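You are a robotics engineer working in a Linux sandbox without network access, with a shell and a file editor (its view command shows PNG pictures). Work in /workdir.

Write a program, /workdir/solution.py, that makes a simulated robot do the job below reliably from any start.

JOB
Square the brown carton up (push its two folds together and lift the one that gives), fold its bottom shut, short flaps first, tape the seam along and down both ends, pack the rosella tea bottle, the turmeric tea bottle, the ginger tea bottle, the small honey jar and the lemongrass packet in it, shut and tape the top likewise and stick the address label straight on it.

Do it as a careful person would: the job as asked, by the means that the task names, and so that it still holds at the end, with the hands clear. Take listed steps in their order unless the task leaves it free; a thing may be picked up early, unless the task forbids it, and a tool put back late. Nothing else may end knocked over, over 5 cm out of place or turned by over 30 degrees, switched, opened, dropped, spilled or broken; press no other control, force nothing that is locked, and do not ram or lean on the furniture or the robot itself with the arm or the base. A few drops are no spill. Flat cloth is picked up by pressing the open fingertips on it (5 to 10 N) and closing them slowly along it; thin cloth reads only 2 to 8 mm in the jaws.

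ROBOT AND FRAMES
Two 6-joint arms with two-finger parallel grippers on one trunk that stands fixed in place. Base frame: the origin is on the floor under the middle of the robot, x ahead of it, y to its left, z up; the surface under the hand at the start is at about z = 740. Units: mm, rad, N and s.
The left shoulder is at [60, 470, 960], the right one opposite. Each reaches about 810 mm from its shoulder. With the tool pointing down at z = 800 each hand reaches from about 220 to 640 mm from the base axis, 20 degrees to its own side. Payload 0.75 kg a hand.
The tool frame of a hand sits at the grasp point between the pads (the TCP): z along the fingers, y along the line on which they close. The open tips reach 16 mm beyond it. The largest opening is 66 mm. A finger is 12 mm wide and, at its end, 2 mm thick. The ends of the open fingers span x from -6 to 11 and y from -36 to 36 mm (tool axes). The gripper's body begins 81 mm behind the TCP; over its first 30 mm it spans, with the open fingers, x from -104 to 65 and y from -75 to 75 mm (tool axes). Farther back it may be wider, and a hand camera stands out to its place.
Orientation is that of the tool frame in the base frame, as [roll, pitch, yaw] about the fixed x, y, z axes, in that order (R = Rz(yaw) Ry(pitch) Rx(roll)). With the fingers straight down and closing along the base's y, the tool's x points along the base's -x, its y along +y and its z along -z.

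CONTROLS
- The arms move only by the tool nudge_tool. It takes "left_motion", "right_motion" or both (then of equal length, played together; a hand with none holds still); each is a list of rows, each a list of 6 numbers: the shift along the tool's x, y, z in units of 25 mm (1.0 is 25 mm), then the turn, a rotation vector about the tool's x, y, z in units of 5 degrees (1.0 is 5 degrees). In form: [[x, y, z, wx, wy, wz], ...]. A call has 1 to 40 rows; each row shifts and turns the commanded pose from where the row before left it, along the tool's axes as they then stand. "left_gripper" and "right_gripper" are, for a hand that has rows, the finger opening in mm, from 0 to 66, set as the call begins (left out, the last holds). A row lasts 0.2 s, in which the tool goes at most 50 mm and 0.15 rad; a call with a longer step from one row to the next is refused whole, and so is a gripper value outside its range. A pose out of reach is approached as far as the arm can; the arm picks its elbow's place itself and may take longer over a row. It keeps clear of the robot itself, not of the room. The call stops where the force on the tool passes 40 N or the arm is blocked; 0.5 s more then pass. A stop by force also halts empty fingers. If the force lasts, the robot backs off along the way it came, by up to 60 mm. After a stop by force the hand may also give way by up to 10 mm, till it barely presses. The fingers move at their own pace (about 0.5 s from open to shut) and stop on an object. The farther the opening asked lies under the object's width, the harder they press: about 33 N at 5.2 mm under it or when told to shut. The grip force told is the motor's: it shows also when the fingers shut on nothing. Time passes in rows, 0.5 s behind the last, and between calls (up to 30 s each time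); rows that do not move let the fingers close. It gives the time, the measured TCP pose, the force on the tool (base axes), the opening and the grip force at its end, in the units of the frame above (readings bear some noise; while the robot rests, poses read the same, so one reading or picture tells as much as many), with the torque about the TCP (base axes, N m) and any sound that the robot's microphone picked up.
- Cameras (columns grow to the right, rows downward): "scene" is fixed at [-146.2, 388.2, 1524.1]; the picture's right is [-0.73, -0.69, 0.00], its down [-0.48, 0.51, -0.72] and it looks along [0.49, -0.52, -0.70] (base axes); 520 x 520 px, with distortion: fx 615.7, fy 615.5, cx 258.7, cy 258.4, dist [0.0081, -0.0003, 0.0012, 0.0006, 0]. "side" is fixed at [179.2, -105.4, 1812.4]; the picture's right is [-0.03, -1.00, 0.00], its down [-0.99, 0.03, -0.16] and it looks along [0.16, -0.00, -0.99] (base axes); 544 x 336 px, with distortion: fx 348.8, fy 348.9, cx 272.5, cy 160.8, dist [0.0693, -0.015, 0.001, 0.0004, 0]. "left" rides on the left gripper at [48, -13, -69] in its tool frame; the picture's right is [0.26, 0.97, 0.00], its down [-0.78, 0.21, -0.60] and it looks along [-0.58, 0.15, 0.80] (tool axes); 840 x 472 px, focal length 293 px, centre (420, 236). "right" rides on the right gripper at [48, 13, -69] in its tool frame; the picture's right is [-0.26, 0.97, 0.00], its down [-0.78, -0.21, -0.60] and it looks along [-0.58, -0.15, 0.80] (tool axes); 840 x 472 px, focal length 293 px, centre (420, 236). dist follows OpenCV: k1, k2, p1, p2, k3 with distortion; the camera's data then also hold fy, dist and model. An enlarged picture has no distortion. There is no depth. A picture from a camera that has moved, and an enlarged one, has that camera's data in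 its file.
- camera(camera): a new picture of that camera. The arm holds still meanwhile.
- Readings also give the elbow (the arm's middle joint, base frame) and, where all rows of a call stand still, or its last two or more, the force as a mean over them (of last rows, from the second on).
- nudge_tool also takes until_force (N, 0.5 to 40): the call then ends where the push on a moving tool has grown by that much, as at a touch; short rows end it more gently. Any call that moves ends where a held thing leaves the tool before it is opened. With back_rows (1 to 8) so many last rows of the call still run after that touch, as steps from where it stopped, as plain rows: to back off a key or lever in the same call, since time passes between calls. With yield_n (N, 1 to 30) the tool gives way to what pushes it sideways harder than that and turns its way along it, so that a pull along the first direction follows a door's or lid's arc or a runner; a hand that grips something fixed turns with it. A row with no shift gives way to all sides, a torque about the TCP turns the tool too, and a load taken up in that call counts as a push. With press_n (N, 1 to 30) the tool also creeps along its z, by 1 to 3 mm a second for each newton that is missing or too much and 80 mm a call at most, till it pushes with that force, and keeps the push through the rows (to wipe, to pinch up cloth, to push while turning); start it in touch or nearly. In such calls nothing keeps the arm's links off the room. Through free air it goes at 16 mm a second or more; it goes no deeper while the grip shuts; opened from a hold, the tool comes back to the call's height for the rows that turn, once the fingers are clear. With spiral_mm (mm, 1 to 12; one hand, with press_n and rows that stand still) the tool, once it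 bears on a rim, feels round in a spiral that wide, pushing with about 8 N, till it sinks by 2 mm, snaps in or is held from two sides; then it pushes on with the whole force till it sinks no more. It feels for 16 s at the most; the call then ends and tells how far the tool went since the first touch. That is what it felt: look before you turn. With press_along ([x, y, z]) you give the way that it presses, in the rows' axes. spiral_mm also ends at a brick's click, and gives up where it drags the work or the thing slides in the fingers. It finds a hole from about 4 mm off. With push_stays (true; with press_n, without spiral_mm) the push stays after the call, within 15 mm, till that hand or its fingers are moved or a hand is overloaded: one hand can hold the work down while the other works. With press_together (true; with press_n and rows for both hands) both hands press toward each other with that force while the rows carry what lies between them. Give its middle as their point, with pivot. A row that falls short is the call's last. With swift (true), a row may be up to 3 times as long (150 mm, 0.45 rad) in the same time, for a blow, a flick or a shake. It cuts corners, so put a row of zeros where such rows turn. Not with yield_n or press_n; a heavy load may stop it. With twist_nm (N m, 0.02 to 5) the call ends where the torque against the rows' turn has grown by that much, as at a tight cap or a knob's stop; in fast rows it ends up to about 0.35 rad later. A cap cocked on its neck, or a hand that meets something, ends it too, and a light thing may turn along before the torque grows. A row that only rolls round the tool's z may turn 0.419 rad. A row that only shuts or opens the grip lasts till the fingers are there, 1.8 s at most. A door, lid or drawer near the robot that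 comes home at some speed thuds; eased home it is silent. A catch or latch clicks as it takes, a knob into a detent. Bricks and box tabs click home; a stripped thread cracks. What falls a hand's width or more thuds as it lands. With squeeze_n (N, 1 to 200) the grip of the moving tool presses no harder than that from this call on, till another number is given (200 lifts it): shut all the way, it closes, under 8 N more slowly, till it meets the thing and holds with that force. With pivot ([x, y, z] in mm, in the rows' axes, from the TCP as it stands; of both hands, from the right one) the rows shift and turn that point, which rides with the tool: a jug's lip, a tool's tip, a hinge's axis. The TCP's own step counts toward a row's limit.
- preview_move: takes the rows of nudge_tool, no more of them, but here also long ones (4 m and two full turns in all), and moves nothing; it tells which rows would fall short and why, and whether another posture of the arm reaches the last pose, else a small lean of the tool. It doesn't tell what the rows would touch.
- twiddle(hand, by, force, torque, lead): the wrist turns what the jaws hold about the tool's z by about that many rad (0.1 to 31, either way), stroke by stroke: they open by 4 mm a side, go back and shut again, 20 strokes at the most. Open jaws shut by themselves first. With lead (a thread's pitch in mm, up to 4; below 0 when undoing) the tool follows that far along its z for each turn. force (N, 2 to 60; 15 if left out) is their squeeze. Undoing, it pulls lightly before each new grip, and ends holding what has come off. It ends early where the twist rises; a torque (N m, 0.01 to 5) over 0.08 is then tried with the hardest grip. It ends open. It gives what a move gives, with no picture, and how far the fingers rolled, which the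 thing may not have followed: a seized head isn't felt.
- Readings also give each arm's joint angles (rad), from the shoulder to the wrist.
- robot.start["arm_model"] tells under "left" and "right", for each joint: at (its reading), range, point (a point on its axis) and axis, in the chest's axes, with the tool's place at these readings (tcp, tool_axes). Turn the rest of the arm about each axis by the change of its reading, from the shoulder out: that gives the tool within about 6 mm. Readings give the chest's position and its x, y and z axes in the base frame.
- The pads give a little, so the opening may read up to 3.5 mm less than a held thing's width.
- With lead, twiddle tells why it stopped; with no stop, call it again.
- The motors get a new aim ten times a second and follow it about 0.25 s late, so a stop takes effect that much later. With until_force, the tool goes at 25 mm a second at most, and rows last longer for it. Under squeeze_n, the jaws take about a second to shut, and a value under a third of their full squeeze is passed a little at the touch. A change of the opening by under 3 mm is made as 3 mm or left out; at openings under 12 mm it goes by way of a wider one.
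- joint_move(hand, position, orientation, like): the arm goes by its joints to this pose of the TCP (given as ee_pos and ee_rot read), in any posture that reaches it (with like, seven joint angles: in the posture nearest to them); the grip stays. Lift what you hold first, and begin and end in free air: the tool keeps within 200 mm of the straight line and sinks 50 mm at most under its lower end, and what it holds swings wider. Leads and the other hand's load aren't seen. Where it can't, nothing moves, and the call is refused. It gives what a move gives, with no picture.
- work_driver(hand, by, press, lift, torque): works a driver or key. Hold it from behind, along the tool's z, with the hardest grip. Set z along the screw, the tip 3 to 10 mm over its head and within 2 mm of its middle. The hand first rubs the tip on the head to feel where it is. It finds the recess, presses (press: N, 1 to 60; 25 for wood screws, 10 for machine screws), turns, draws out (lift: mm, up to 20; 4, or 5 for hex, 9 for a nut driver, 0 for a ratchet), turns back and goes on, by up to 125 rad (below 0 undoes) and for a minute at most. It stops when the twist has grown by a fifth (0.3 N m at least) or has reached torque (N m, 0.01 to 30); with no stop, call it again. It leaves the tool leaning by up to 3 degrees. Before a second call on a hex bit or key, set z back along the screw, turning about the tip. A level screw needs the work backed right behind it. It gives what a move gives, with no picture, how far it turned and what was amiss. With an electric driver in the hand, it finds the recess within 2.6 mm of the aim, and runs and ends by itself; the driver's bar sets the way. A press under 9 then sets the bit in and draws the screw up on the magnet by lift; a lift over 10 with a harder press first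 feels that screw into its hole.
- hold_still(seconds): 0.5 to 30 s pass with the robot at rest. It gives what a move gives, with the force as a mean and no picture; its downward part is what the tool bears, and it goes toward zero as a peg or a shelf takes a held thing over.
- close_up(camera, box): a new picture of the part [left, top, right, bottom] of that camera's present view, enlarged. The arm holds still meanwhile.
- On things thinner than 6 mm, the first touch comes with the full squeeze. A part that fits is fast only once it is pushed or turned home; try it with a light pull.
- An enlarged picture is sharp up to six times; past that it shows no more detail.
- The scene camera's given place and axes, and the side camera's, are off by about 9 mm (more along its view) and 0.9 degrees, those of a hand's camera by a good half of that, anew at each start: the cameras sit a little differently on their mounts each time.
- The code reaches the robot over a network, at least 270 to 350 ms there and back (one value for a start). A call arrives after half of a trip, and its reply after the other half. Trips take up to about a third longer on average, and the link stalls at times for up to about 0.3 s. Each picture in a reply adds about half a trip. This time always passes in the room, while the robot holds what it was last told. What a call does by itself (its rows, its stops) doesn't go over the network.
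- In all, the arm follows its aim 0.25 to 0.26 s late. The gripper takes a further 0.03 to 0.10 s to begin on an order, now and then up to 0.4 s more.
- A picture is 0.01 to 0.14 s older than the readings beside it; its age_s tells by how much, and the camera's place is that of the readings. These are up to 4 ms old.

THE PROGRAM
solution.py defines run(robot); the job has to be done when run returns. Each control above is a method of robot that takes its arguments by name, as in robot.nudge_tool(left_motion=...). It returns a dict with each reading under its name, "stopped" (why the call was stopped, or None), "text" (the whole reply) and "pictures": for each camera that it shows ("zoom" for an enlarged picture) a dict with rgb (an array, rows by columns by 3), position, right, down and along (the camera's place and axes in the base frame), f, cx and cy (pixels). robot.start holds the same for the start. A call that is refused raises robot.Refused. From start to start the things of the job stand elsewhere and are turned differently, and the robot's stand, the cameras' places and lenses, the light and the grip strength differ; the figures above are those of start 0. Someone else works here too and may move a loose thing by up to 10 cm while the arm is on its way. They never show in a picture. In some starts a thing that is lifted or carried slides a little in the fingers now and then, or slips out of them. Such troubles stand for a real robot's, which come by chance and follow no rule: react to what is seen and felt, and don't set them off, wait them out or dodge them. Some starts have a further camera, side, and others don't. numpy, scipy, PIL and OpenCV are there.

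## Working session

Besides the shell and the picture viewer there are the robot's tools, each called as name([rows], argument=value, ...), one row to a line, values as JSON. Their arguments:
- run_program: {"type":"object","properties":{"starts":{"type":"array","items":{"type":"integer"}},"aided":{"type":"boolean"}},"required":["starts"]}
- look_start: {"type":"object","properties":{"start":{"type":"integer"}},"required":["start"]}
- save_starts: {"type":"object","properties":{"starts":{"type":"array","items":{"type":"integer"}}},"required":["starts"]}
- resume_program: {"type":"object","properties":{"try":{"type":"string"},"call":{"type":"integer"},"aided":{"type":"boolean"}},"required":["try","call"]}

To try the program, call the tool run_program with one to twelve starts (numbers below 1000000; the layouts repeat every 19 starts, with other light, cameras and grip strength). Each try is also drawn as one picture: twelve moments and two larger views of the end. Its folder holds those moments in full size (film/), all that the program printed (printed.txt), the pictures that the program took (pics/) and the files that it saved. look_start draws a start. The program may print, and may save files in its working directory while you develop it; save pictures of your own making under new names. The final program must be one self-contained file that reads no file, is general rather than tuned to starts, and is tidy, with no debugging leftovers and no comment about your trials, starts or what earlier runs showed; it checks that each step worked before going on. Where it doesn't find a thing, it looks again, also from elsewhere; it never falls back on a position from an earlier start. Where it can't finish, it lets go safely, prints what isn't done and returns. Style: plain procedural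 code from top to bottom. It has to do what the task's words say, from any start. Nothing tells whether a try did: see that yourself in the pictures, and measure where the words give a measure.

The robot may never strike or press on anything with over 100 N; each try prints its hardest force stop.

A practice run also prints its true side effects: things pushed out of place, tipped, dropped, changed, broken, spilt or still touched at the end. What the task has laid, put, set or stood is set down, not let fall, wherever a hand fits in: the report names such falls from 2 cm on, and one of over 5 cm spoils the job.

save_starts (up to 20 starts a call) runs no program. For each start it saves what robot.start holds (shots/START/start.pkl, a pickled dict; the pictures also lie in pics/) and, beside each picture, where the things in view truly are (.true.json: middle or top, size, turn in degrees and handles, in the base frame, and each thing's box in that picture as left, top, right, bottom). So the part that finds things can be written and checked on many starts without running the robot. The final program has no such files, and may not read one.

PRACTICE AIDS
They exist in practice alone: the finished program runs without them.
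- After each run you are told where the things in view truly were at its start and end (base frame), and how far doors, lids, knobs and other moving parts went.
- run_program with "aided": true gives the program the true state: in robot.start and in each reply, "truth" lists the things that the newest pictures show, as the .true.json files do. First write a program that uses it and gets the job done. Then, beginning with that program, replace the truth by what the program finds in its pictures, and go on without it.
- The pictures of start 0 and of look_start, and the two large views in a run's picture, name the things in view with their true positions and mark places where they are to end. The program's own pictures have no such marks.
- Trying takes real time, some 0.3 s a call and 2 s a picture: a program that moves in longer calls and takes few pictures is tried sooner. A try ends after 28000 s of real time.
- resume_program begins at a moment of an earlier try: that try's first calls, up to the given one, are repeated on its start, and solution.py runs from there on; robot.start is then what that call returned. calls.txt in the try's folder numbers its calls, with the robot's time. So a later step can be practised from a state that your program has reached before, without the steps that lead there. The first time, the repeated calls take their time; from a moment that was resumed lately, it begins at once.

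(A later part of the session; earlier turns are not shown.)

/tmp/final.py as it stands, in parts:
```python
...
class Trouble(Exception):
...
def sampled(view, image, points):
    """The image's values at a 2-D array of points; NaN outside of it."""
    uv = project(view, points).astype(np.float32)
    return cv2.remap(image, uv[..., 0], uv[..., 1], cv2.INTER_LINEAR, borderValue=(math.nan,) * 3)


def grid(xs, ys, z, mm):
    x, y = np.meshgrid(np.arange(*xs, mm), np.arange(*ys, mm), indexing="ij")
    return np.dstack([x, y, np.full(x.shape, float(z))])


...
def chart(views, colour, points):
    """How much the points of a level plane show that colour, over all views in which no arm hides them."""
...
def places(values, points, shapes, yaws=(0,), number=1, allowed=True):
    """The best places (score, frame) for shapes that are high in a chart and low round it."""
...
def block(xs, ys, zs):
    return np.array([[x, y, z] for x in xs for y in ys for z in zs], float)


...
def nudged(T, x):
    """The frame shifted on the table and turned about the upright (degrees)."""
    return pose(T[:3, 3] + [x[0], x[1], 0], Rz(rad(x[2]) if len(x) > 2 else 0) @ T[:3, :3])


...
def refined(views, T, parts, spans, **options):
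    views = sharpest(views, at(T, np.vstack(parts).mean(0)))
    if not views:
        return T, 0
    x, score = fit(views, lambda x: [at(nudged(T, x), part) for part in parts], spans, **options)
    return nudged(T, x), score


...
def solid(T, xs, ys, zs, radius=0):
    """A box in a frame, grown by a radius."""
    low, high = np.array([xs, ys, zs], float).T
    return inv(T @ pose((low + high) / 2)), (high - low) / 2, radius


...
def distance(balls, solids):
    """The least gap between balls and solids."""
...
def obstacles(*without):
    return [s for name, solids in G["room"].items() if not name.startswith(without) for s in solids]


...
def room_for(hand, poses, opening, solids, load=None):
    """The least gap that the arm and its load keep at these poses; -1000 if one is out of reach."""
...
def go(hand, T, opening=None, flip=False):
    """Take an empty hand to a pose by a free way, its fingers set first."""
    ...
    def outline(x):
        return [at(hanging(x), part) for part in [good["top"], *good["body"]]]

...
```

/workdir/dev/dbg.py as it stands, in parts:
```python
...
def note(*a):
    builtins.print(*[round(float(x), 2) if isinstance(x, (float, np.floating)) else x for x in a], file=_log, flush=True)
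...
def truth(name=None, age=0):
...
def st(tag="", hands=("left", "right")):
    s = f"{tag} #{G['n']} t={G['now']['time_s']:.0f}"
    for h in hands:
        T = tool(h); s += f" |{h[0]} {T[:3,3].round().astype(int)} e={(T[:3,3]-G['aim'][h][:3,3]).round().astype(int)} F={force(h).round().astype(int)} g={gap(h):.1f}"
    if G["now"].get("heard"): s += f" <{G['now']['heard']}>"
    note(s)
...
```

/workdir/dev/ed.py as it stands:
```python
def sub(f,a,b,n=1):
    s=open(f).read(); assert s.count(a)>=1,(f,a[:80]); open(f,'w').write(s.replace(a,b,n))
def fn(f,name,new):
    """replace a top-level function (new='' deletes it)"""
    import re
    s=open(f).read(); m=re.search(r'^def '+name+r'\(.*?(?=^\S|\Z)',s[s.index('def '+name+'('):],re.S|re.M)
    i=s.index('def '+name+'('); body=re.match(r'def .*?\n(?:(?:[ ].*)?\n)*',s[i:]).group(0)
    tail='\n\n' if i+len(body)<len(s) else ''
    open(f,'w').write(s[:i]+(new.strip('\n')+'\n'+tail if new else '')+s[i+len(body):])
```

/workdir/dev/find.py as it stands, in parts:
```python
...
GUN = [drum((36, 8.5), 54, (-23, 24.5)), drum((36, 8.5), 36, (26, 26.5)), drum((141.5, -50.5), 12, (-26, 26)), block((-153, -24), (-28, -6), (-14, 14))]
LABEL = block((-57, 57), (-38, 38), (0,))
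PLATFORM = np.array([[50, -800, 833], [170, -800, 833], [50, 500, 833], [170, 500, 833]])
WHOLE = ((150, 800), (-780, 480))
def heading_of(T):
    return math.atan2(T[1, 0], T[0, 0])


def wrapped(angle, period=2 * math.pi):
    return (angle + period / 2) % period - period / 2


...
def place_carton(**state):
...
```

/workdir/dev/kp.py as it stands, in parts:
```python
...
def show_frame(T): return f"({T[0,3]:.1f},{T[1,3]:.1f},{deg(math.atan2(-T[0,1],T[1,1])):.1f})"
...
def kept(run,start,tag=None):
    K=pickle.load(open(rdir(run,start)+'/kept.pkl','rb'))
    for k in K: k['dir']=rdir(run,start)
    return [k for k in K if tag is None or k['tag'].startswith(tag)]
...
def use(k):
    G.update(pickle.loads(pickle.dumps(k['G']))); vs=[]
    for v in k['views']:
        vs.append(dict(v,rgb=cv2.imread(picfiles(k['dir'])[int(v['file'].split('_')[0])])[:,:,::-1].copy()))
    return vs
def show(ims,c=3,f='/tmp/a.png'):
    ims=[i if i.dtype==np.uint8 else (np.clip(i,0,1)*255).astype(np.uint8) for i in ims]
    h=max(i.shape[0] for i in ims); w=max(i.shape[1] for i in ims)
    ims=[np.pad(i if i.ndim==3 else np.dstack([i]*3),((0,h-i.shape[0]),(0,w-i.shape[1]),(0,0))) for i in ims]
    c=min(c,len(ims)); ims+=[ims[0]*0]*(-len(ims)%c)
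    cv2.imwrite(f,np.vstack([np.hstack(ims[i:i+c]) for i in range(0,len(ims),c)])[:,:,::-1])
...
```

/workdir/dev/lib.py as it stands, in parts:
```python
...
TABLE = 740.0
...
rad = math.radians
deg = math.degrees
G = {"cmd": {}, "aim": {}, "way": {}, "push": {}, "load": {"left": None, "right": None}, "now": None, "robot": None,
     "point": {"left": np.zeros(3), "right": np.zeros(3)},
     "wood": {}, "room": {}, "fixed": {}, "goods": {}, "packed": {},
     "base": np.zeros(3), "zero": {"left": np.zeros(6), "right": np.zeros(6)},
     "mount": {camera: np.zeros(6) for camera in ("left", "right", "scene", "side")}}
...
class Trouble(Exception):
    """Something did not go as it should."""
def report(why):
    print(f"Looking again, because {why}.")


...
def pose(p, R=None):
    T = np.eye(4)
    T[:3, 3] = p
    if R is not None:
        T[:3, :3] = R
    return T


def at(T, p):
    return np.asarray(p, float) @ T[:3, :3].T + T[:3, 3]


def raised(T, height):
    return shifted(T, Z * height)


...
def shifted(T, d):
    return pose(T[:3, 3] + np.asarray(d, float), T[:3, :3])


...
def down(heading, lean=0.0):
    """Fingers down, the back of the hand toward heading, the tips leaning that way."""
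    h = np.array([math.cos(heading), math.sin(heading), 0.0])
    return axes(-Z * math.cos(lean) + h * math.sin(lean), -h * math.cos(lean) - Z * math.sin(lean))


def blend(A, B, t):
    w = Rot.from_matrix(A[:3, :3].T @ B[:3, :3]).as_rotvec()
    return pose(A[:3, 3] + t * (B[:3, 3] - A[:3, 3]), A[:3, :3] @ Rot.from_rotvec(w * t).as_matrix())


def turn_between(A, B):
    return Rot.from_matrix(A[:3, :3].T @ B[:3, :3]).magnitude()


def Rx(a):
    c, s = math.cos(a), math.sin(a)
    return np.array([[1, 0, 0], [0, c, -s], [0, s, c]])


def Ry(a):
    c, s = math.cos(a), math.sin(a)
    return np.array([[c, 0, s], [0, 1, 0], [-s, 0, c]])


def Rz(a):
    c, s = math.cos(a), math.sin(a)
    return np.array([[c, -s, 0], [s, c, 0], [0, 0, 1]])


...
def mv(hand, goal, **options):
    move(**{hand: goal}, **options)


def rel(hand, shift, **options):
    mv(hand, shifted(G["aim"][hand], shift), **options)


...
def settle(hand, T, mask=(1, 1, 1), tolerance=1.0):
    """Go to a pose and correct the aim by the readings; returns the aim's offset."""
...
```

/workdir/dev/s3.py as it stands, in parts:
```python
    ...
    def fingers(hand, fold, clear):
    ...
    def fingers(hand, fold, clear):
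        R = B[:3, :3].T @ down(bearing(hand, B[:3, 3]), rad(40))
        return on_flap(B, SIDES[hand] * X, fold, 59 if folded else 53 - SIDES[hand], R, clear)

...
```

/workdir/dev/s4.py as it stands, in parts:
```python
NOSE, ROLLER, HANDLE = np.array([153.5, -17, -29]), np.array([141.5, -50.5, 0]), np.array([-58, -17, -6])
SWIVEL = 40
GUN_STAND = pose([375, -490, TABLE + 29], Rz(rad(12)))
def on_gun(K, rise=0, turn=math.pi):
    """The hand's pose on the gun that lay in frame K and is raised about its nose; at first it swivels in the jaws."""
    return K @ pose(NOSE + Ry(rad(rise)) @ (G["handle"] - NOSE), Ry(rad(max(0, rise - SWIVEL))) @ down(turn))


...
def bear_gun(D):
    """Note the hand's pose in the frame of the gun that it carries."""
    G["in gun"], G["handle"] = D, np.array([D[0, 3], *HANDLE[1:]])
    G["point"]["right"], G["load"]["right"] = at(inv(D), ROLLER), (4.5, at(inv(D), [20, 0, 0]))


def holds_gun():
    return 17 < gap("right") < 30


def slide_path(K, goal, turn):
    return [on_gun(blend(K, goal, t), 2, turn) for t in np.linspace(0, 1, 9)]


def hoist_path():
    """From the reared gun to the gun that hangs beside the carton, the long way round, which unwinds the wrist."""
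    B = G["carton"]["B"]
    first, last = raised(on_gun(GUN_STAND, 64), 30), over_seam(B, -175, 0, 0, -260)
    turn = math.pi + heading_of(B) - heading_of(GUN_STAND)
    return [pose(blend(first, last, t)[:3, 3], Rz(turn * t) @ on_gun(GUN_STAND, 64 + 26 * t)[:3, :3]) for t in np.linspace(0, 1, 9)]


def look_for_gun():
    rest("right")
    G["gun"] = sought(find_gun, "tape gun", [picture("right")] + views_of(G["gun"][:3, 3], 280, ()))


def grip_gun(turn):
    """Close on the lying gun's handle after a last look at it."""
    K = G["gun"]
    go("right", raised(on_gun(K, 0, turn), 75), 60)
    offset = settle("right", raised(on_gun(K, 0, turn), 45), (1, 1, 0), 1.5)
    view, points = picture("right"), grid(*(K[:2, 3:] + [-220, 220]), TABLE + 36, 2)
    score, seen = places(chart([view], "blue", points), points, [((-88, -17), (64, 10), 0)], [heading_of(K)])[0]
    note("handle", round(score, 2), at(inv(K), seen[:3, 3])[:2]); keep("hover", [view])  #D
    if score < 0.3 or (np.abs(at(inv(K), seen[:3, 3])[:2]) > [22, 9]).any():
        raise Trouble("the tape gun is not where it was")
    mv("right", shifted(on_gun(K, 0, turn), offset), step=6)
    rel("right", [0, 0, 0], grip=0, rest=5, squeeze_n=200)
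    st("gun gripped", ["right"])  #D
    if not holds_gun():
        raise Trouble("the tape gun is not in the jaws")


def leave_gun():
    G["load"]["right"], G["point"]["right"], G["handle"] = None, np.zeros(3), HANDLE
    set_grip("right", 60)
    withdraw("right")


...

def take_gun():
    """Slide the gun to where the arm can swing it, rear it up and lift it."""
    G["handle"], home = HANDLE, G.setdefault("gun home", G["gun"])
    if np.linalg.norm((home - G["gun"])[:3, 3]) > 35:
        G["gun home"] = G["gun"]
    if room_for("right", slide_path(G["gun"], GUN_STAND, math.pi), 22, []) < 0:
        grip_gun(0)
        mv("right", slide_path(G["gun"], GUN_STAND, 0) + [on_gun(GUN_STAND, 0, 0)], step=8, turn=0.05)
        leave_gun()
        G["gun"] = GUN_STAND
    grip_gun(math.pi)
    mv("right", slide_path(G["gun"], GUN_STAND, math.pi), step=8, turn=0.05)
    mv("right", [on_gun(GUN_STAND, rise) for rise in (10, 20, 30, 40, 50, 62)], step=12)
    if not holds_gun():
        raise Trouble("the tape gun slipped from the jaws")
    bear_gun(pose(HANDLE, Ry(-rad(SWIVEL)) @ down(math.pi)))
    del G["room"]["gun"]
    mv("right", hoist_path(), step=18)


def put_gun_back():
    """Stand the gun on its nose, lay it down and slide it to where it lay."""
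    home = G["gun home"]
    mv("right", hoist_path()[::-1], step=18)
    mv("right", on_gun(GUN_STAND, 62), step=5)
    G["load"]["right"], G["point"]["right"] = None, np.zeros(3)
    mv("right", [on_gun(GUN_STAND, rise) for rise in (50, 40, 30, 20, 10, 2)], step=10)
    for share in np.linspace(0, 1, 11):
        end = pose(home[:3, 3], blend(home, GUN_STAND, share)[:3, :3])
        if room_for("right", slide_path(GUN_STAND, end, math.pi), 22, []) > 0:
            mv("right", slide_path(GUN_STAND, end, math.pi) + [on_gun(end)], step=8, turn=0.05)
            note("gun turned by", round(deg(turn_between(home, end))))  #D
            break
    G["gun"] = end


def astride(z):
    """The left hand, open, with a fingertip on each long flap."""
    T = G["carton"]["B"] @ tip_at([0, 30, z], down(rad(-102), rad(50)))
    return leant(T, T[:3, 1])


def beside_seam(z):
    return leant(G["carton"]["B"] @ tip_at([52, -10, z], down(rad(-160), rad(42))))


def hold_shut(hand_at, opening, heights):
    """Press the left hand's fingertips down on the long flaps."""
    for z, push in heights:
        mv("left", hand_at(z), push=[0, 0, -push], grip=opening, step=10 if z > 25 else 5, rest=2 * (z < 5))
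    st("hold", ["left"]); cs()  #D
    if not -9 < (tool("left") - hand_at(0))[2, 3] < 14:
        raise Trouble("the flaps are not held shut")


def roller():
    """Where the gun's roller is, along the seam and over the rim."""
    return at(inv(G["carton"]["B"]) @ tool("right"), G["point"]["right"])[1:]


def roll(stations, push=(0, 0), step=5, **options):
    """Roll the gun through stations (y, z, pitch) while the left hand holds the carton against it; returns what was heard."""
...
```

```bash
cd /workdir/runs; grep -l "left the tool" */log.txt | while read f; do echo "== $f"; grep -B2 -A1 "left the tool" $f | cut -c1-170; done | head -120
```

```text
== 032_start0/log.txt
28 t=141 |l [ 361  347 1123] e=[-1.3  1.4 -1.8] F=[-2  3 -4] g=36 |r [ 358 -266 1036] e=[-0.3  1.4 -1.2] F=[-6 -5 -3] g=24
29 t=143 |l [ 356  371 1158] e=[ 0.4  1.2 -4.9] F=[ 4 -5  4] g=36 |r [ 283 -284 1137] e=[ 0.2  0.2 -0.9] F=[4 4 2] g=24
30 t=146 |l [ 382  396 1152] e=[0. 0. 0.] F=[-2  2 -3] g=36 |r [ 301 -378 1060] e=[0. 0. 0.] F=[-1  0  0] g=0 STOP stopped in row 13 (right hand): the held thing left the
31 t=150 |l [ 393  366 1079] e=[ 0.  -0.1  3.7] F=[ 0 -1  1] g=36 |r [ 391 -391 1098] e=[-0.5 -1.2  4. ] F=[-5 -1 -2] g=0
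== 070_start14/log.txt
pinch #211 t=442 |l [ 207 -168  892] e=[ 1  0 -3] F=[0 6 4] g=15.9
    C=[ 336 -209  742] -90.7/1 bb=3 lw=84 rw=84
FAILED a move was stopped (stopped in row 4 (left hand): the held thing left the tool; the commanded pose is now the measured one) None
CRASH ['mv("left", [pinch_pose(tipped(B, a), 25 - a) for a in (5, 10, 15, 20, 25)], step=8)', 'move(**{hand: goal}, **options)', 'raise Trouble(f"a move was stopped ({sto
END 212 445
== 071_start12/log.txt
crease 26 #239 t=509 |r [ 274 -107  919] e=[ 1 -2 -2] F=[ 3  6 -1] g=24.4
    C=[ 331 -236  881] -19.9/90 lb=154 lw=87 rb=67
TROUBLE a move was stopped (stopped in row 2 (right hand): the held thing left the tool; the commanded pose is now the measured one)
carton 0.52 #255 (327,-156,74) shear 0 flaps [ 2 -2 99 66] | off [-0.1  4.9  0.5] yaw -0.5 th 87 [-1.2, -1.4, 105.9, 66.7]
== 071_start3/log.txt
crease 34 #252 t=517 |r [283 -99 919] e=[ 2 -2 -2] F=[6 8 0] g=33.3
    C=[ 326 -231  881] -21.8/90 lb=145 lw=87 rb=66
TROUBLE a move was stopped (stopped in row 2 (right hand): the held thing left the tool; the commanded pose is now the measured one)
carton 0.54 #268 (335,-158,71) shear -3 flaps [  1  -1 103  68] | off [2.  2.1 0.5] yaw 0.1 th 87 [-1.4, -1.4, 102.1, 65.8]
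== 076_start3/log.txt
crease 48 #812 t=1544 |r [ 442 -177  849] e=[ 1 -3 -3] F=[10  5 -2] g=48.5
    C=[ 326 -235  807] 158.2/90 bb=90 bt=-38 fb=90 ft=-33 lb=90 lt=130 lw=87 rt=85
TROUBLE a move was stopped (stopped in row 3 (right hand): the held thing left the tool; the commanded pose is now the measured one)
carton 0.49 #826 (345,-165,64) shear 4 flaps [-34 -33  90  85] | off [ 56.1 141.9   5.5] yaw -1.9 th 87 [-33.1, -37.5, 80.6, 84.8]
== 079_start0/log.txt
peak -1 163.07
crease down #874 t=1579 |r [ 444 -171  849] e=[-3  0 -2] F=[1 1 6] g=55.0
TROUBLE a move was stopped (stopped in row 3 (right hand): the held thing left the tool; the commanded pose is now the measured one)
carton 0.57 #888 (348,-165,67) shear 4 flaps [-39 -33  74  82] | off [ 52.  144.2   5.5] yaw 0.2 th 87 [-33.7, -37.2, 77.0, 69.2]
== 079_start1/log.txt
crease 40 #239 t=492 |r [ 293 -107  918] e=[-1 -1 -2] F=[5 6 1] g=38.4
    C=[ 341 -238  881] -18.4/90 lb=142 lw=87 rb=66
TROUBLE a move was stopped (stopped in row 3 (right hand): the held thing left the tool; the commanded pose is now the measured one)
carton 0.29 #255 (343,-146,70) shear -2 flaps [ 2 -4 70 55] | off [ 1.8 21.7  0.5] yaw -22.8 th 87 [-1.3, -1.3, 94.4, 65.8]
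== 079_start12/log.txt
crease 40 #240 t=509 |r [ 275 -105  918] e=[ 1 -1 -3] F=[4 6 1] g=40.9
    C=[ 322 -236  881] -20.9/90 lb=141 lw=87 rb=69
TROUBLE a move was stopped (stopped in row 3 (right hand): the held thing left the tool; the commanded pose is now the measured one)
carton 0.51 #256 (331,-157,71) shear 1 flaps [  3  -2 100  69] | off [0.4 5.4 0.5] yaw -2.8 th 87 [-1.4, -1.4, 98.3, 68.5]
== 079_start14/log.txt
crease 33 #240 t=496 |r [ 268 -111  919] e=[ 1 -2 -2] F=[ 2  2 -1] g=33.1
    C=[ 323 -235  882] -20.7/90 lb=147 lw=87 rb=67
TROUBLE a move was stopped (stopped in row 3 (right hand): the held thing left the tool; the commanded pose is now the measured one)
carton 0.52 #256 (326,-148,76) shear -1 flaps [ -1   0 100  68] | off [0.5 0.6 0.5] yaw -1.1 th 87 [-1.3, -1.3, 100.7, 66.6]
--
crease 31 #271 t=552 |r [ 426 -144  918] e=[-3  2 -3] F=[-4 -3  2] g=31.8
    C=[ 305 -224  882] -11.7/90 lb=91 rb=147 rw=87
TROUBLE a move was stopped (stopped in row 2 (right hand): the held thing left the tool; the commanded pose is now the measured one)
carton 0.30 #287 (326,-165,71) shear 4 flaps [ -1   3 102  69] | off [-36.6  11.1   0.5] yaw -1.6 th 87 [-1.3, -1.3, 91.1, 93.4]
== 079_start16/log.txt
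crease 27 #240 t=484 |r [ 265 -103  918] e=[ 0 -2 -3] F=[4 7 0] g=25.9
    C=[ 316 -233  882] -21.8/90 lb=152 lw=87 rb=67
TROUBLE a move was stopped (stopped in row 3 (right hand): the held thing left the tool; the commanded pose is now the measured one)
carton 0.53 #256 (322,-151,77) shear -4 flaps [-1  2 99 66] | off [-2.1 -1.1  0.5] yaw 1.0 th 87 [-1.0, -1.3, 102.7, 66.1]
--
crease 22 #272 t=540 |r [ 430 -150  917] e=[-2  1 -4] F=[-8 -4  0] g=21.6
    C=[ 305 -228  881] -11.8/90 lb=96 rb=157 rw=87
TROUBLE a move was stopped (stopped in row 3 (right hand): the held thing left the tool; the commanded pose is now the measured one)
carton 0.52 #288 (357,-171,77) shear -2 flaps [ -1   2  97 107] | off [ 1.3 -0.6  0.5] yaw 0.2 th 87 [-1.0, -1.3, 95.6, 100.8]
== 079_start17/log.txt
crease 48 #319 t=628 |r [ 440 -175  917] e=[-1 -1 -4] F=[9 5 1] g=39.2
    C=[ 315 -232  881] -20/90 lb=93 rb=142 rw=87
TROUBLE a move was stopped (stopped in row 3 (right hand): the held thing left the tool; the commanded pose is now the measured one)
carton 0.55 #335 (364,-179,67) shear -1 flaps [-1 -2 94 92] | off [ 1.9 -1.3  0.5] yaw -1.0 th 87 [-1.4, -1.4, 92.9, 89.6]
== 079_start8/log.txt
crease 40 #270 t=536 |r [ 273 -105  919] e=[-1 -1 -1] F=[4 9 1] g=39.2
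    C=[ 323 -235  881] -20.1/90 lb=139 lw=87 rb=67
TROUBLE a move was stopped (stopped in row 3 (right hand): the held thing left the tool; the commanded pose is now the measured one)
carton 0.54 #286 (326,-153,74) shear -2 flaps [  2  -2 100  69] | off [-2.6  7.1  0.5] yaw -1.2 th 87 [-1.4, -1.4, 99.8, 66.9]
--
crease 48 #922 t=1712 |r [ 441 -173  849] e=[ 1 -3 -3] F=[10  6 -2] g=49.0
    C=[ 326 -238  807] 158.9/90 bb=90 bt=-36 fb=90 ft=-33 lb=90 lt=130 lw=88
TROUBLE a move was stopped (stopped in row 3 (right hand): the held thing left the tool; the commanded pose is now the measured one)
carton 0.52 #936 (342,-168,67) shear 2 flaps [-39 -30  92  87] | off [ 52.2 143.2   5.5] yaw -0.3 th 88 [-33.3, -36.3, 80.5, 85.7]
== 080_start4/log.txt
set 12 #107 t=244 |l [237  22 851] e=[-1  2 -3] F=[ 0 -2  2] g=28.1
set -1.5 #108 t=245 |l [238  19 847] e=[ 0 -1  7] F=[ 0  0 18] g=28.1
TROUBLE a move was stopped (stopped in row 3 (left hand): the held thing left the tool; the commanded pose is now the measured one)
bottle [0.87, 0.87, 0.82, 0.42, 0.37]
== 080_start5/log.txt
trouble #88 t=224 |l [306  -2 933] e=[0 0 0] F=[-1  1  1] g=2.0 <thud>
   GOODS OFF rosella [299.  81. 796.] tilt 0 off 8 small [344.  56. 765.] tilt 90 off 47
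TROUBLE a move was stopped (stopped in row 14 (left hand): the held thing left the tool; the commanded pose is now the measured one)
bottle [0.89, 0.87, 0.86, 0.43, 0.39]
== 080_start6/log.txt
trouble #679 t=1326 |r [263 100 931] e=[0 0 0] F=[-1 -2 -2] g=0.0 <thud>
   GOODS OFF small [311. 131. 765.] tilt 90 off 49 lemongrass [389. 121. 770.] tilt 0 off 31
TROUBLE a move was stopped (stopped in row 6 (right hand): the held thing left the tool; the commanded pose is now the measured one)
carton 0.52 #691 (350,-166,68) shear 2 flaps [-39 -32   0   2] | off [ 52.  141.3   5.5] yaw -0.2 th 88 [-34.4, -37.0, 0.0, 0.0]
== 081_start10/log.txt
took bottle 3 #110 t=255 |l [314 -22 845] e=[ 0  0 -2] F=[-5  8  2] g=28.5
trouble #111 t=258 |l [315 -24 902] e=[0 0 0] F=[-1  1  0] g=0.0
TROUBLE a move was stopped (stopped in row 6 (left hand): the held thing left the tool; the commanded pose is now the measured one)
transfer left bottle 3 0 (315,-25,-0) -> 0 (395,240,-0) lift 90 lean 0
== 082_start10/log.txt
trouble #580 t=1184 |l [501 208 890] e=[0 0 0] F=[ 7 -4  2] g=18.2
   GOODS OFF small [549. 241. 765.] tilt 90 off 58
TROUBLE a move was stopped (stopped in row 10 (left hand): the held thing left the tool; the commanded pose is now the measured one)
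carton 0.52 #590 (368,-162,68) shear 3 flaps [-39 -33   1  -1] | off [ 52.8 143.4   5.5] yaw 0.1 th 87 [-32.7, -36.8, 0.0, 0.0]
== 082_start18/log.txt
trouble #105 t=237 |l [324   9 856] e=[0 0 0] F=[ 2 -4  1] g=0.0
   GOODS OFF small [316.   8. 772.] tilt 0 off 10
TROUBLE a move was stopped (stopped in row 7 (left hand): the held thing left the tool; the commanded pose is now the measured one)
transfer left jar 0 (316,9,-0) -> 0 (425,240,-0) lift 90 lean 0
== 082_start7/log.txt
took bottle 1 #790 t=1551 |l [330 185 847] e=[0 3 0] F=[ 0 -1  5] g=28.3
trouble #791 t=1553 |l [331 180 878] e=[0 0 0] F=[ 1 -2  1] g=0.0
TROUBLE a move was stopped (stopped in row 4 (left hand): the held thing left the tool; the commanded pose is now the measured one)
carton 0.49 #801 (370,-162,69) shear 4 flaps [-40 -32   0   3] | off [ 48.2 144.7   5.5] yaw 0.4 th 87 [-33.5, -37.1, -0.0, 0.0]
== 083_start40/log.txt
took bottle 3 #803 t=1539 |l [290 227 846] e=[ 0  1 -1] F=[0 0 4] g=28.6
trouble #804 t=1542 |l [289 227 878] e=[0 0 0] F=[ 2 -1  0] g=0.0
TROUBLE a move was stopped (stopped in row 4 (left hand): the held thing left the tool; the commanded pose is now the measured one)
carton 0.48 #814 (351,-157,67) shear 5 flaps [-36 -34   1   6] | off [ 52.  144.9   5.5] yaw 0.7 th 87 [-34.1, -37.7, 0.0, -0.0]
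== 083_start6/log.txt
trouble #121 t=263 |l [356 -25 832] e=[0 0 0] F=[-6  9 -1] g=8.4
   GOODS OFF small [353. -20. 772.] tilt 0 off 5
TROUBLE a move was stopped (stopped in row 4 (left hand): the held thing left the tool; the commanded pose is now the measured one)
```

```bash
cd /workdir/runs; grep -h "gun turned by" 08[236]_*/log.txt | sort | uniq -c; for d in 086_*; do echo $d $(grep -h "^gun [0-9]" $d/log.txt | cut -c5-); done; cat ../dev/cam.py | sed -n 1,60p
```

```text
     66 gun turned by 0
      5 gun turned by 14
086_start22 0.69 0.62 (469,-558,26) 0.76 0.75 (464,-557,27) 0.78 0.75 (460,-558,27)
086_start23 0.67 0.47 (402,-644,22) 0.72 0.57 (393,-640,23) 0.73 0.57 (393,-642,23)
086_start24 0.67 0.55 (405,-615,-3) 0.77 0.67 (397,-610,-1) 0.75 0.66 (398,-612,-1)
086_start26 0.67 0.65 (531,-488,-11) 0.76 0.74 (521,-486,3) 0.76 0.73 (522,-485,3)
086_start29 0.64 0.54 (493,-594,24) 0.51 0.66 (486,-592,23) 0.51 0.65 (480,-591,23)
086_start32 0.6 0.52 (547,-639,16) 0.69 0.64 (536,-634,16) 0.68 0.64 (534,-635,16)
086_start34 0.74 0.65 (421,-471,9)
086_start36 0.65 0.55 (470,-600,31) 0.76 0.6 (460,-599,32) 0.75 0.59 (462,-601,32)
086_start46 0.65 0.54 (467,-574,22) 0.73 0.63 (465,-569,24) 0.74 0.63 (464,-571,24)
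086_start50 0.78 0.66 (511,-493,19) 0.94 0.74 (504,-494,19) 0.94 0.75 (503,-494,20)
086_start52 0.69 0.58 (377,-470,10) 0.77 0.73 (368,-470,9) 0.78 0.72 (371,-470,10)
086_start54 0.72 0.58 (462,-592,33) 0.86 0.62 (457,-591,34) 0.86 0.61 (451,-593,34)


def small(x):
    return pose(x[:3], Rot.from_rotvec(x[3:6]).as_matrix())


def camera_pose(view, zero, mount):
    camera, T = view["camera"], shifted(view["given"], G["base"])
    if camera in SHOULDER:
        T = fk(camera, view["q"] + zero[camera])[0] @ view["in tool"]
    return T @ small(mount[camera])


def as_view(camera, p):
    R = Rot.from_matrix(np.column_stack([p["right"], p["down"], p["along"]])).as_matrix()
    view = {"camera": camera, "rgb": np.ascontiguousarray(p["rgb"]), "given": pose(p["position"], R),
            "K": np.array([[p["f"], 0, p["cx"]], [0, p.get("fy", p["f"]), p["cy"]], [0, 0, 1.0]]),
            "dist": np.array(p.get("dist", np.zeros(5)), float), "size": p["rgb"].shape[:2]}
    if camera in SHOULDER:
        view["q"] = read_joints(camera)
        view["in tool"] = inv(fk(camera, view["q"])[0]) @ shifted(view["given"], G["base"])
    view["T"] = camera_pose(view, G["zero"], G["mount"])
    return view


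def picture(camera, box=None):
    if box is None:
        return as_view(camera, call("camera", camera=camera)["pictures"][camera])
    return as_view(camera, call("close_up", camera=camera, box=box)["pictures"]["zoom"])


def project(view, points):
    d = at(inv(view["T"]), points)
    depth = np.maximum(d[..., 2], 1e-3)
    x, y = np.clip(d[..., 0] / depth, -2, 2), np.clip(d[..., 1] / depth, -2, 2)
    k1, k2, p1, p2, k3 = view["dist"]
    r = np.minimum(x * x + y * y, 1.5)
    s = 1 + r * (k1 + r * (k2 + r * k3))
    x, y = x * s + 2 * p1 * x * y + p2 * (r + 2 * x * x), y * s + p1 * (r + 2 * y * y) + 2 * p2 * x * y
    K = view["K"]
    return np.stack([K[0, 2] + K[0, 0] * x, K[1, 2] + K[1, 1] * y], -1)


def rays(view, pixels):
    """Unit rays in the camera's axes."""
    flat = cv2.undistortPoints(np.asarray(pixels, float).reshape(-1, 1, 2), view["K"], view["dist"])[:, 0]
    d = np.c_[flat, np.ones(len(flat))]
    return d / np.linalg.norm(d, axis=1, keepdims=True)


def close_view(camera, point, radius):
    """An enlarged picture of a fixed camera round a point."""
    view = G["fixed"][camera]
    rows_, columns = view["size"]
    u, v = project(view, point)
    h = min(view["K"][0, 0] * radius / at(inv(view["T"]), point)[2], rows_ / 2)
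    w = h * columns / rows_
    u, v = np.clip(u, w, columns - w), np.clip(v, h, rows_ - h)
    return picture(camera, [int(u - w), int(v - h), int(u + w), int(v + h)])
```

```bash
cd /workdir/dev; cat > t23.py <<'E'
exec(open('/workdir/dev/kp.py').read())
PLATE=np.array([[x,y,-29] for x,y in ((-40,-32),(-40,22),(66,22),(143,-47),(137,-55))],float)
def test(v):
    points = grid(WHOLE[0], (-800, -150), TABLE + 50, 2.5)
    yaws=np.radians(np.arange(0, 360, 2))
    score, K = places(chart(v, "blue", points), points, [((36, 8.5), (0, 0), 36), ((-88, -17), (64, 11), 0)], yaws)[0]
    K, e = refined(v, shifted(K, [0, 0, 29]), GUN, (5, 5, 4), dark=True)
    print(' up',round(score,2),round(e,2),show_frame(K))
    points = grid(WHOLE[0], (-800, -150), TABLE + 30, 2.5)
    score, H = places(chart(v, "blue", points), points, [((0, 0), (57, 12), 0)], yaws[:90])[0]
    for turn in (0,180):
        K=nudged(H,[0,0,turn])@pose([96,-17,27],Ry(rad(-3.3))@Rx(math.pi))
        K, e = refined(v, K, [GUN[0],GUN[2],GUN[3],PLATE], (14, 6, 5), dark=True)
        print(' flip',round(score,2),round(e,2),K[:2,3],round(deg(heading_of(K)),1))
for run,start in ((95,109),(94,109),(86,22)):
  for k in kept(run,start,'tape gun')[-2:]:
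    try: v=use(k)
    except Exception as e: print(e); continue
    t=k['truth'].get('blue tape gun'); print(run,len(v),t and (t['centre'],t['yaw'],t['tilt'])); test(v)
E
python3 t23.py
```

```text
95 3 (array([ 387.9, -370.5,  768. ]), -23.8, 174)
 up 0.25 0.37 (383.9,-372.7,-44.1)
 flip 0.88 0.28 [ 222.53 -265.42] 159.5
 flip 0.88 0.59 [ 387.08 -370.2 ] -24.4
94 3 (array([ 372.2, -474.6,  769. ]), 8.2, 0)
 up 0.78 0.77 (371.6,-472.0,8.8)
 flip 0.73 0.33 [ 377.66 -502.05] 12.6
 flip 0.73 0.37 [ 199.59 -500.03] -173.4
94 3 (array([ 372.2, -475.6,  769. ]), 8.2, 0)
 up 0.78 0.77 (371.9,-473.2,8.4)
 flip 0.73 0.32 [ 378.09 -505.62] 8.6
 flip 0.73 0.36 [ 200.77 -499.73] -174.1
86 3 (array([ 465.2, -557.8,  769. ]), 27.3, 0)
 up 0.76 0.75 (463.9,-556.8,26.9)
 flip 0.76 0.33 [ 476.03 -581.11] 33.7
 flip 0.76 0.31 [ 290.63 -647.05] -155.7
86 3 (array([ 461.2, -557.8,  769. ]), 27.3, 0)
 up 0.78 0.75 (459.7,-557.6,26.8)
 flip 0.74 0.32 [ 477.34 -584.25] 31.0
 flip 0.74 0.32 [ 288.81 -648.91] -153.8
```

```bash
cd /workdir/dev; cat > /tmp/edit1.py <<'E'
from ed import *
sub('find.py','''LABEL = block(''','''GUN_PLATE = np.array([(x, y, -29.0) for x, y in ((-40, -32), (-40, 22), (66, 22), (143, -47), (137, -55))])
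LABEL = block(''')
fn('find.py','find_gun','''def overturned_gun(views):
    """The frame of a gun that lies on its wrong side, by its handle's colour and its outline."""
    points = grid(WHOLE[0], (-800, -150), TABLE + 30, 2.5)
    score, handle = places(chart(views, "blue", points), points, [((0, 0), (57, 12), 0)], np.radians(np.arange(0, 180, 2)))[0]
    frames = [nudged(handle, [0, 0, turn]) @ pose([96, -17, 27], Ry(rad(-3.3)) @ Rx(math.pi)) for turn in (0, 180)]
    K, edges = max((refined(views, K, [GUN[0], *GUN[2:], GUN_PLATE], (14, 6, 5), dark=True) for K in frames), key=lambda f: f[1])
    note("overturned", round(score, 2), round(edges, 2), K[:2, 3], round(deg(heading_of(K))))  #D
    return K if score > 0.45 and edges > 0.45 else None


def find_gun(views):
    """The lying gun's frame: at its middle, x from the handle to the nose, z toward the open side of the roll."""
    points = grid(WHOLE[0], (-800, -150), TABLE + 50, 2.5)
    shapes = [((36, 8.5), (0, 0), 36), ((-88, -17), (64, 11), 0)]
    score, K = places(chart(views, "blue", points), points, shapes, np.radians(np.arange(0, 360, 2)))[0]
    K = refined(views, raised(K, 29), GUN, (5, 5, 4), dark=True)[0] if score > 0.45 else overturned_gun(views)
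    note("gun", round(score, 2), K is not None and show_frame(K), (lambda t: t and (t["centre"], t["yaw"], t["tilt"]))(truth("tape gun", 4)))  #D
    if K is None:
        return None
    G["room"]["gun"] = [solid(K, (36, 36), (8.5, 8.5), (-29, 0), 40), solid(K, (-6, 78), (-34, 51), (-29, 29)), solid(K, (-18, 90), (-8, 25), (-29, 29)),
                        solid(K, (20, 52), (-46, 63), (-29, 29)), solid(K, (60, 154), (-63, -15), (-29, 29)), solid(K, (-153, 0), (-29, -5), (-29, 16))]
    return K
''')
fn('s4.py','take_gun','''def slide_to_stand():
    """Slide the lying gun to where the arm can swing it, and keep hold of it."""
    if room_for("right", slide_path(G["gun"], GUN_STAND, math.pi), 22, []) < 0:
        grip_gun(0)
        mv("right", slide_path(G["gun"], GUN_STAND, 0) + [on_gun(GUN_STAND, 0, 0)], step=8, turn=0.05)
        leave_gun()
        G["gun"] = GUN_STAND
    grip_gun(math.pi)
    mv("right", slide_path(G["gun"], GUN_STAND, math.pi), step=8, turn=0.05)
    G["gun"] = GUN_STAND


def slide_home():
    """Slide the gun from its stand to where it lay, turned as nearly like that as the arm can."""
    home = G["gun home"]
    for share in np.linspace(0, 1, 11):
        end = pose(home[:3, 3], blend(home, GUN_STAND, share)[:3, :3])
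        if room_for("right", slide_path(GUN_STAND, end, math.pi), 22, []) > 0:
            G["gun"] = end
            return mv("right", slide_path(GUN_STAND, end, math.pi) + [on_gun(end)], step=8, turn=0.05)


def take_gun():
    """Rear the gun up on its stand and lift it."""
    G["handle"], home = HANDLE, G.setdefault("gun home", G["gun"])
    if np.linalg.norm((home - G["gun"])[:3, 3]) > 35:
        G["gun home"] = G["gun"]
    slide_to_stand()
    mv("right", [on_gun(GUN_STAND, rise) for rise in (10, 20, 30, 40, 50, 62)], step=12)
    if not holds_gun():
        raise Trouble("the tape gun slipped from the jaws")
    bear_gun(pose(HANDLE, Ry(-rad(SWIVEL)) @ down(math.pi)))
    del G["room"]["gun"]
    mv("right", hoist_path(), step=18)
''')
fn('s4.py','put_gun_back','''def put_gun_back():
    """Stand the gun on its nose, lay it down and slide it to where it lay."""
    mv("right", hoist_path()[::-1], step=18)
    mv("right", on_gun(GUN_STAND, 62), step=5)
    G["load"]["right"], G["point"]["right"] = None, np.zeros(3)
    mv("right", [on_gun(GUN_STAND, rise) for rise in (50, 40, 30, 20, 10, 2)], step=10)
    slide_home()


def by_butt(K, turn, lean, drag):
    """The hand's poses that rear a lying gun by the end of its handle, its nose dragging, till it hangs in line with the fingers."""
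    nose = pose([*at(K, NOSE)[:2], TABLE + 22], Rz(heading_of(K)))
    return [nose @ pose(Ry(rad(72 * t)) @ X * -278 - X * drag * t, Ry(rad(lean * (1 - t) - 18 * t)) @ down(turn)) for t in np.linspace(0, 1, 9)]


def righting_plan(K):
    """The roomiest ways up, across and down that lay a fallen gun on its stand, right side up."""
    plans, load = [], np.array([[0, 0, 160, 62], [0, 0, 240, 45.0]])
    for turn, lean, drag, rounds in itertools.product((0, math.pi), (0, -20, 20, -35, 35), (25, 110, 190), (0, -1, 1)):
        first, last = heading_of(K) + turn, turn + math.pi * (K[2, 2] < 0)
        rising, sinking = by_butt(K, turn, lean, drag), by_butt(GUN_STAND, last, 0, -25)[::-1]
        swivel = wrapped(heading_of(GUN_STAND) + last - first) + 2 * math.pi * rounds
        across = [pose(blend(rising[-1], sinking[0], t)[:3, 3], down(first + swivel * t)) for t in np.linspace(0, 1, 12)]
        across = [raised(T, 45) for T in [rising[-1], *across, sinking[0]]]
        room = min(room_for("right", rising + across + sinking, 50, obstacles("gun", "table")),
                   room_for("right", across, 22, obstacles("gun", "table"), load) + 30)
        plans.append((min(room, 25) - abs(lean) / 5 - abs(swivel) - drag / 100, room, rising, across, sinking))
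    _, room, *ways = max(plans, key=lambda plan: plan[0])
    note("righting", round(_), round(room))  #D
    if room < 0:
        raise Trouble("the tape gun lies where the hand cannot take it")
    return ways


def right_gun():
    rising, across, sinking = righting_plan(G["gun"])
    go("right", rising[0] @ pose(-70 * Z), 50)
    offset = settle("right", rising[0] @ pose(-45 * Z), (1, 1, 0), 1.5)
    clamp_gun(shifted(rising[0], offset))
    G["load"]["right"] = (4.5, np.zeros(3))
    mv("right", rising + across, step=12); spy_gun("across")
    G["load"]["right"] = None
    mv("right", sinking, step=10); spy_gun("laid")
    G["gun"] = GUN_STAND


def tidy_gun():
    """See that the gun lies where it was taken from; bring it back if it has fallen elsewhere."""
    for _ in range(6):
        leave_gun()
        look_for_gun()
        K, home = G["gun"], G["gun home"]
        if not G["gun taken"] or (np.linalg.norm((K - home)[:3, 3]) < 35 and turn_between(K, home) < rad(28)):
            return
        try:
            room = room_for("right", slide_path(K, GUN_STAND, math.pi), 60, G["room"]["carton"])
            if room > 0 and turn_between(K, GUN_STAND) < rad(45):
                slide_to_stand()
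                slide_home()
            else:
                right_gun()
        except Trouble as why:
            report(why)
    raise Trouble("the tape gun cannot be put back")
''')
sub('s4.py','''    mv("right", shifted(on_gun(K, 0, turn), offset), step=6)
    rel("right", [0, 0, 0], grip=0, rest=5, squeeze_n=200)
    st("gun gripped", ["right"])  #D
    if not holds_gun():
        raise Trouble("the tape gun is not in the jaws")
''','''    clamp_gun(shifted(on_gun(K, 0, turn), offset))
''')
sub('s4.py','''def grip_gun(turn):''','''def clamp_gun(T):
    G["gun taken"] = True
    mv("right", T, step=6)
    rel("right", [0, 0, 0], grip=0, rest=5, squeeze_n=200)
    st("gun gripped", ["right"])  #D
    if not holds_gun():
        raise Trouble("the tape gun is not in the jaws")


def grip_gun(turn):''')
sub('s4.py','''    G["handle"], home = HANDLE, G.setdefault("gun home", G["gun"])''','''    G["handle"], G["gun taken"], home = HANDLE, False, G.setdefault("gun home", G["gun"])''')
sub('s4.py','''        leave_gun()
        look_for_gun()
        place_carton(flaps=[70''','''        tidy_gun()
        place_carton(flaps=[70''')
E
python3 /tmp/edit1.py 2>&1 || (cp /tmp/edit1.py ./edit1.py && python3 edit1.py; rm edit1.py); diff s4.py bak93/s4.py | wc -l; cat build.sh; cat e0.py; cat tail.py
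```

```text
Traceback (most recent call last):
  File "/tmp/edit1.py", line 1, in <module>
    from ed import *
ModuleNotFoundError: No module named 'ed'
121
#!/bin/sh
# usage: build.sh [res.py] exp.py  -> solution.py (dev build)
cd /workdir/dev; cat lib.py cam.py cal.py see.py room.py find.py s[0-9].py dbg.py "$@" tail.py > ../solution.py; python3 -m py_compile ../solution.py



_run = run
def run(robot):
    for t in robot.start.get("truth", []): TRUTH[t["name"]] = dict(t, n=G["n"])
    try:
        _run(robot)
    except Exception:
        import traceback
        note("CRASH", [l.strip()[:150] for l in traceback.format_exc().splitlines() if not set(l) <= set(" ~^") and 'File' not in l][3:], G.get("why"))
    note("END", G["n"], round(G["now"]["time_s"]), "MB", resource.getrusage(0).ru_maxrss // 1024)
    if REC: REC[-1]["G"] = state()
    pickle.dump(REC, open("rec.pkl", "wb")); pickle.dump(KEPT, open("kept.pkl", "wb"))
```

```bash
cd /workdir/dev; cat > edit1.py <<'E'
from ed import *
sub('s4.py','''    G["gun taken"] = True
    mv("right", T, step=6)''','''    mv("right", T, step=6)''')
sub('s4.py','''        raise Trouble("the tape gun is not in the jaws")
''','''        raise Trouble("the tape gun is not in the jaws")
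    G["gun taken"] = True
''')
sub('s4.py','''; spy_gun("across")''','''
    spy_gun("across")  #D''')
sub('s4.py','''; spy_gun("laid")''','''
    spy_gun("laid")  #D''')
open('dbg.py','a').write('''
def spy_gun(tag):
    st(tag, ["right"]); t = truth("blue tape gun", 1)
    if t: note("     gun", t["centre"], t["yaw"], t["tilt"])
''')
E
python3 edit1.py; rm edit1.py
cat > t24.py <<'E'
exec(open('/workdir/dev/kp.py').read())
k=kept(95,109,'tape gun')[-1]; v=use(k); note=lambda *a:0
print(G['table'], show_frame(G['carton']['B']))
t0=time.time(); n=0
for x,y in ((388,-371),(558,-495),(300,-400),(450,-400),(500,-350),(400,-550),(300,-520)):
    s=f'{x},{y}: '
    for flip in (1,0):
      for yaw in range(-180,180,45):
        K=pose([x,y,767],Rz(rad(yaw-11))@Rx(math.pi*flip)); n+=1
        inside=distance(np.c_[at(K,[[-140,-17,0],[-80,-17,0],[36,8,0],[140,-45,0]]),[12,12,54,12]],G['room']['carton']+G['room']['board']+G['room']['stand'])<0
        try: righting_plan(K); s+='o'
        except Trouble: s+='.' if inside else 'X'
      s+=' '
    print(s)
print((time.time()-t0)/n)
E
python3 t24.py
```

```text
{'near': np.float64(195.0), 'left': np.float64(475.0), 'far': np.float64(660.0)} (359.2,-160.7,67.1)
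388,-371: ooX.oooo oXXXoooo 
558,-495: X.Xooooo X.oooooX 
300,-400: oooo..oo o.oo.ooo 
450,-400: oooXoooo ooXooooo 
500,-350: oooXXooo ooXXoooo 
400,-550: oooooooo oooooooo 
300,-520: oooo..oo oooo.ooo 
0.45157523240361896
```

```bash
cd /workdir/dev; cat > t25.py <<'E'
exec(open('/workdir/dev/kp.py').read())
k=kept(95,109,'tape gun')[-1]; v=use(k)
K=pose([558,-495,767],Rz(rad(169))@Rx(math.pi))
for turn in (0,math.pi):
  for lean in (0,20,35,45):
    r=by_butt(K,turn,lean,25)
    print(round(turn),lean,r[0][:3,3],[round(room_for('right',[T],50,obstacles('gun','table'))) for T in r])
print([ (n,t) for n,t in kept(94,109)[0]['truth'].items() if 'board' in n])
k=kept(94,109)[0]; v=use(k)
w=[x for x in v if x['camera']=='side'][0]
P=grid((150,850),(-800,200),740,1.5); im=np.nan_to_num(sampled(w,w['rgb'].astype(np.float32),P)).astype(np.uint8)
for y in (-480,120): cv2.line(im,(int((y+800)/1.5),0),(int((y+800)/1.5),600),(255,0,0),1)
show([im[::-1,::-1].copy()])
E
python3 t25.py
```

```text
0 0 [ 676.97 -535.44  762.  ] [-1000, -1000, -1000, -1000, -1000, -1000, -1000, -1000, -1000]
0 20 [ 676.97 -535.44  762.  ] [-1000, -1000, -1000, -1000, -1000, -1000, -1000, -1000, -1000]
0 35 [ 676.97 -535.44  762.  ] [1, -1000, -1000, -1000, -1000, -1000, -1000, -1000, -1000]
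0 45 [ 676.97 -535.44  762.  ] [-1000, 8, -1000, -1000, -1000, -1000, -1000, -1000, -1000]
3 0 [ 676.97 -535.44  762.  ] [-1000, -1000, -1000, -1000, -1000, -1000, -1000, 59, 86]
3 20 [ 676.97 -535.44  762.  ] [-2, -1, 4, 17, -1000, -1000, 46, 63, 86]
3 35 [ 676.97 -535.44  762.  ] [1, 4, 12, 25, 36, 40, 50, 66, 86]
3 45 [ 676.97 -535.44  762.  ] [-1000, 8, 15, 28, 39, 44, 54, 68, 86]
[]
```

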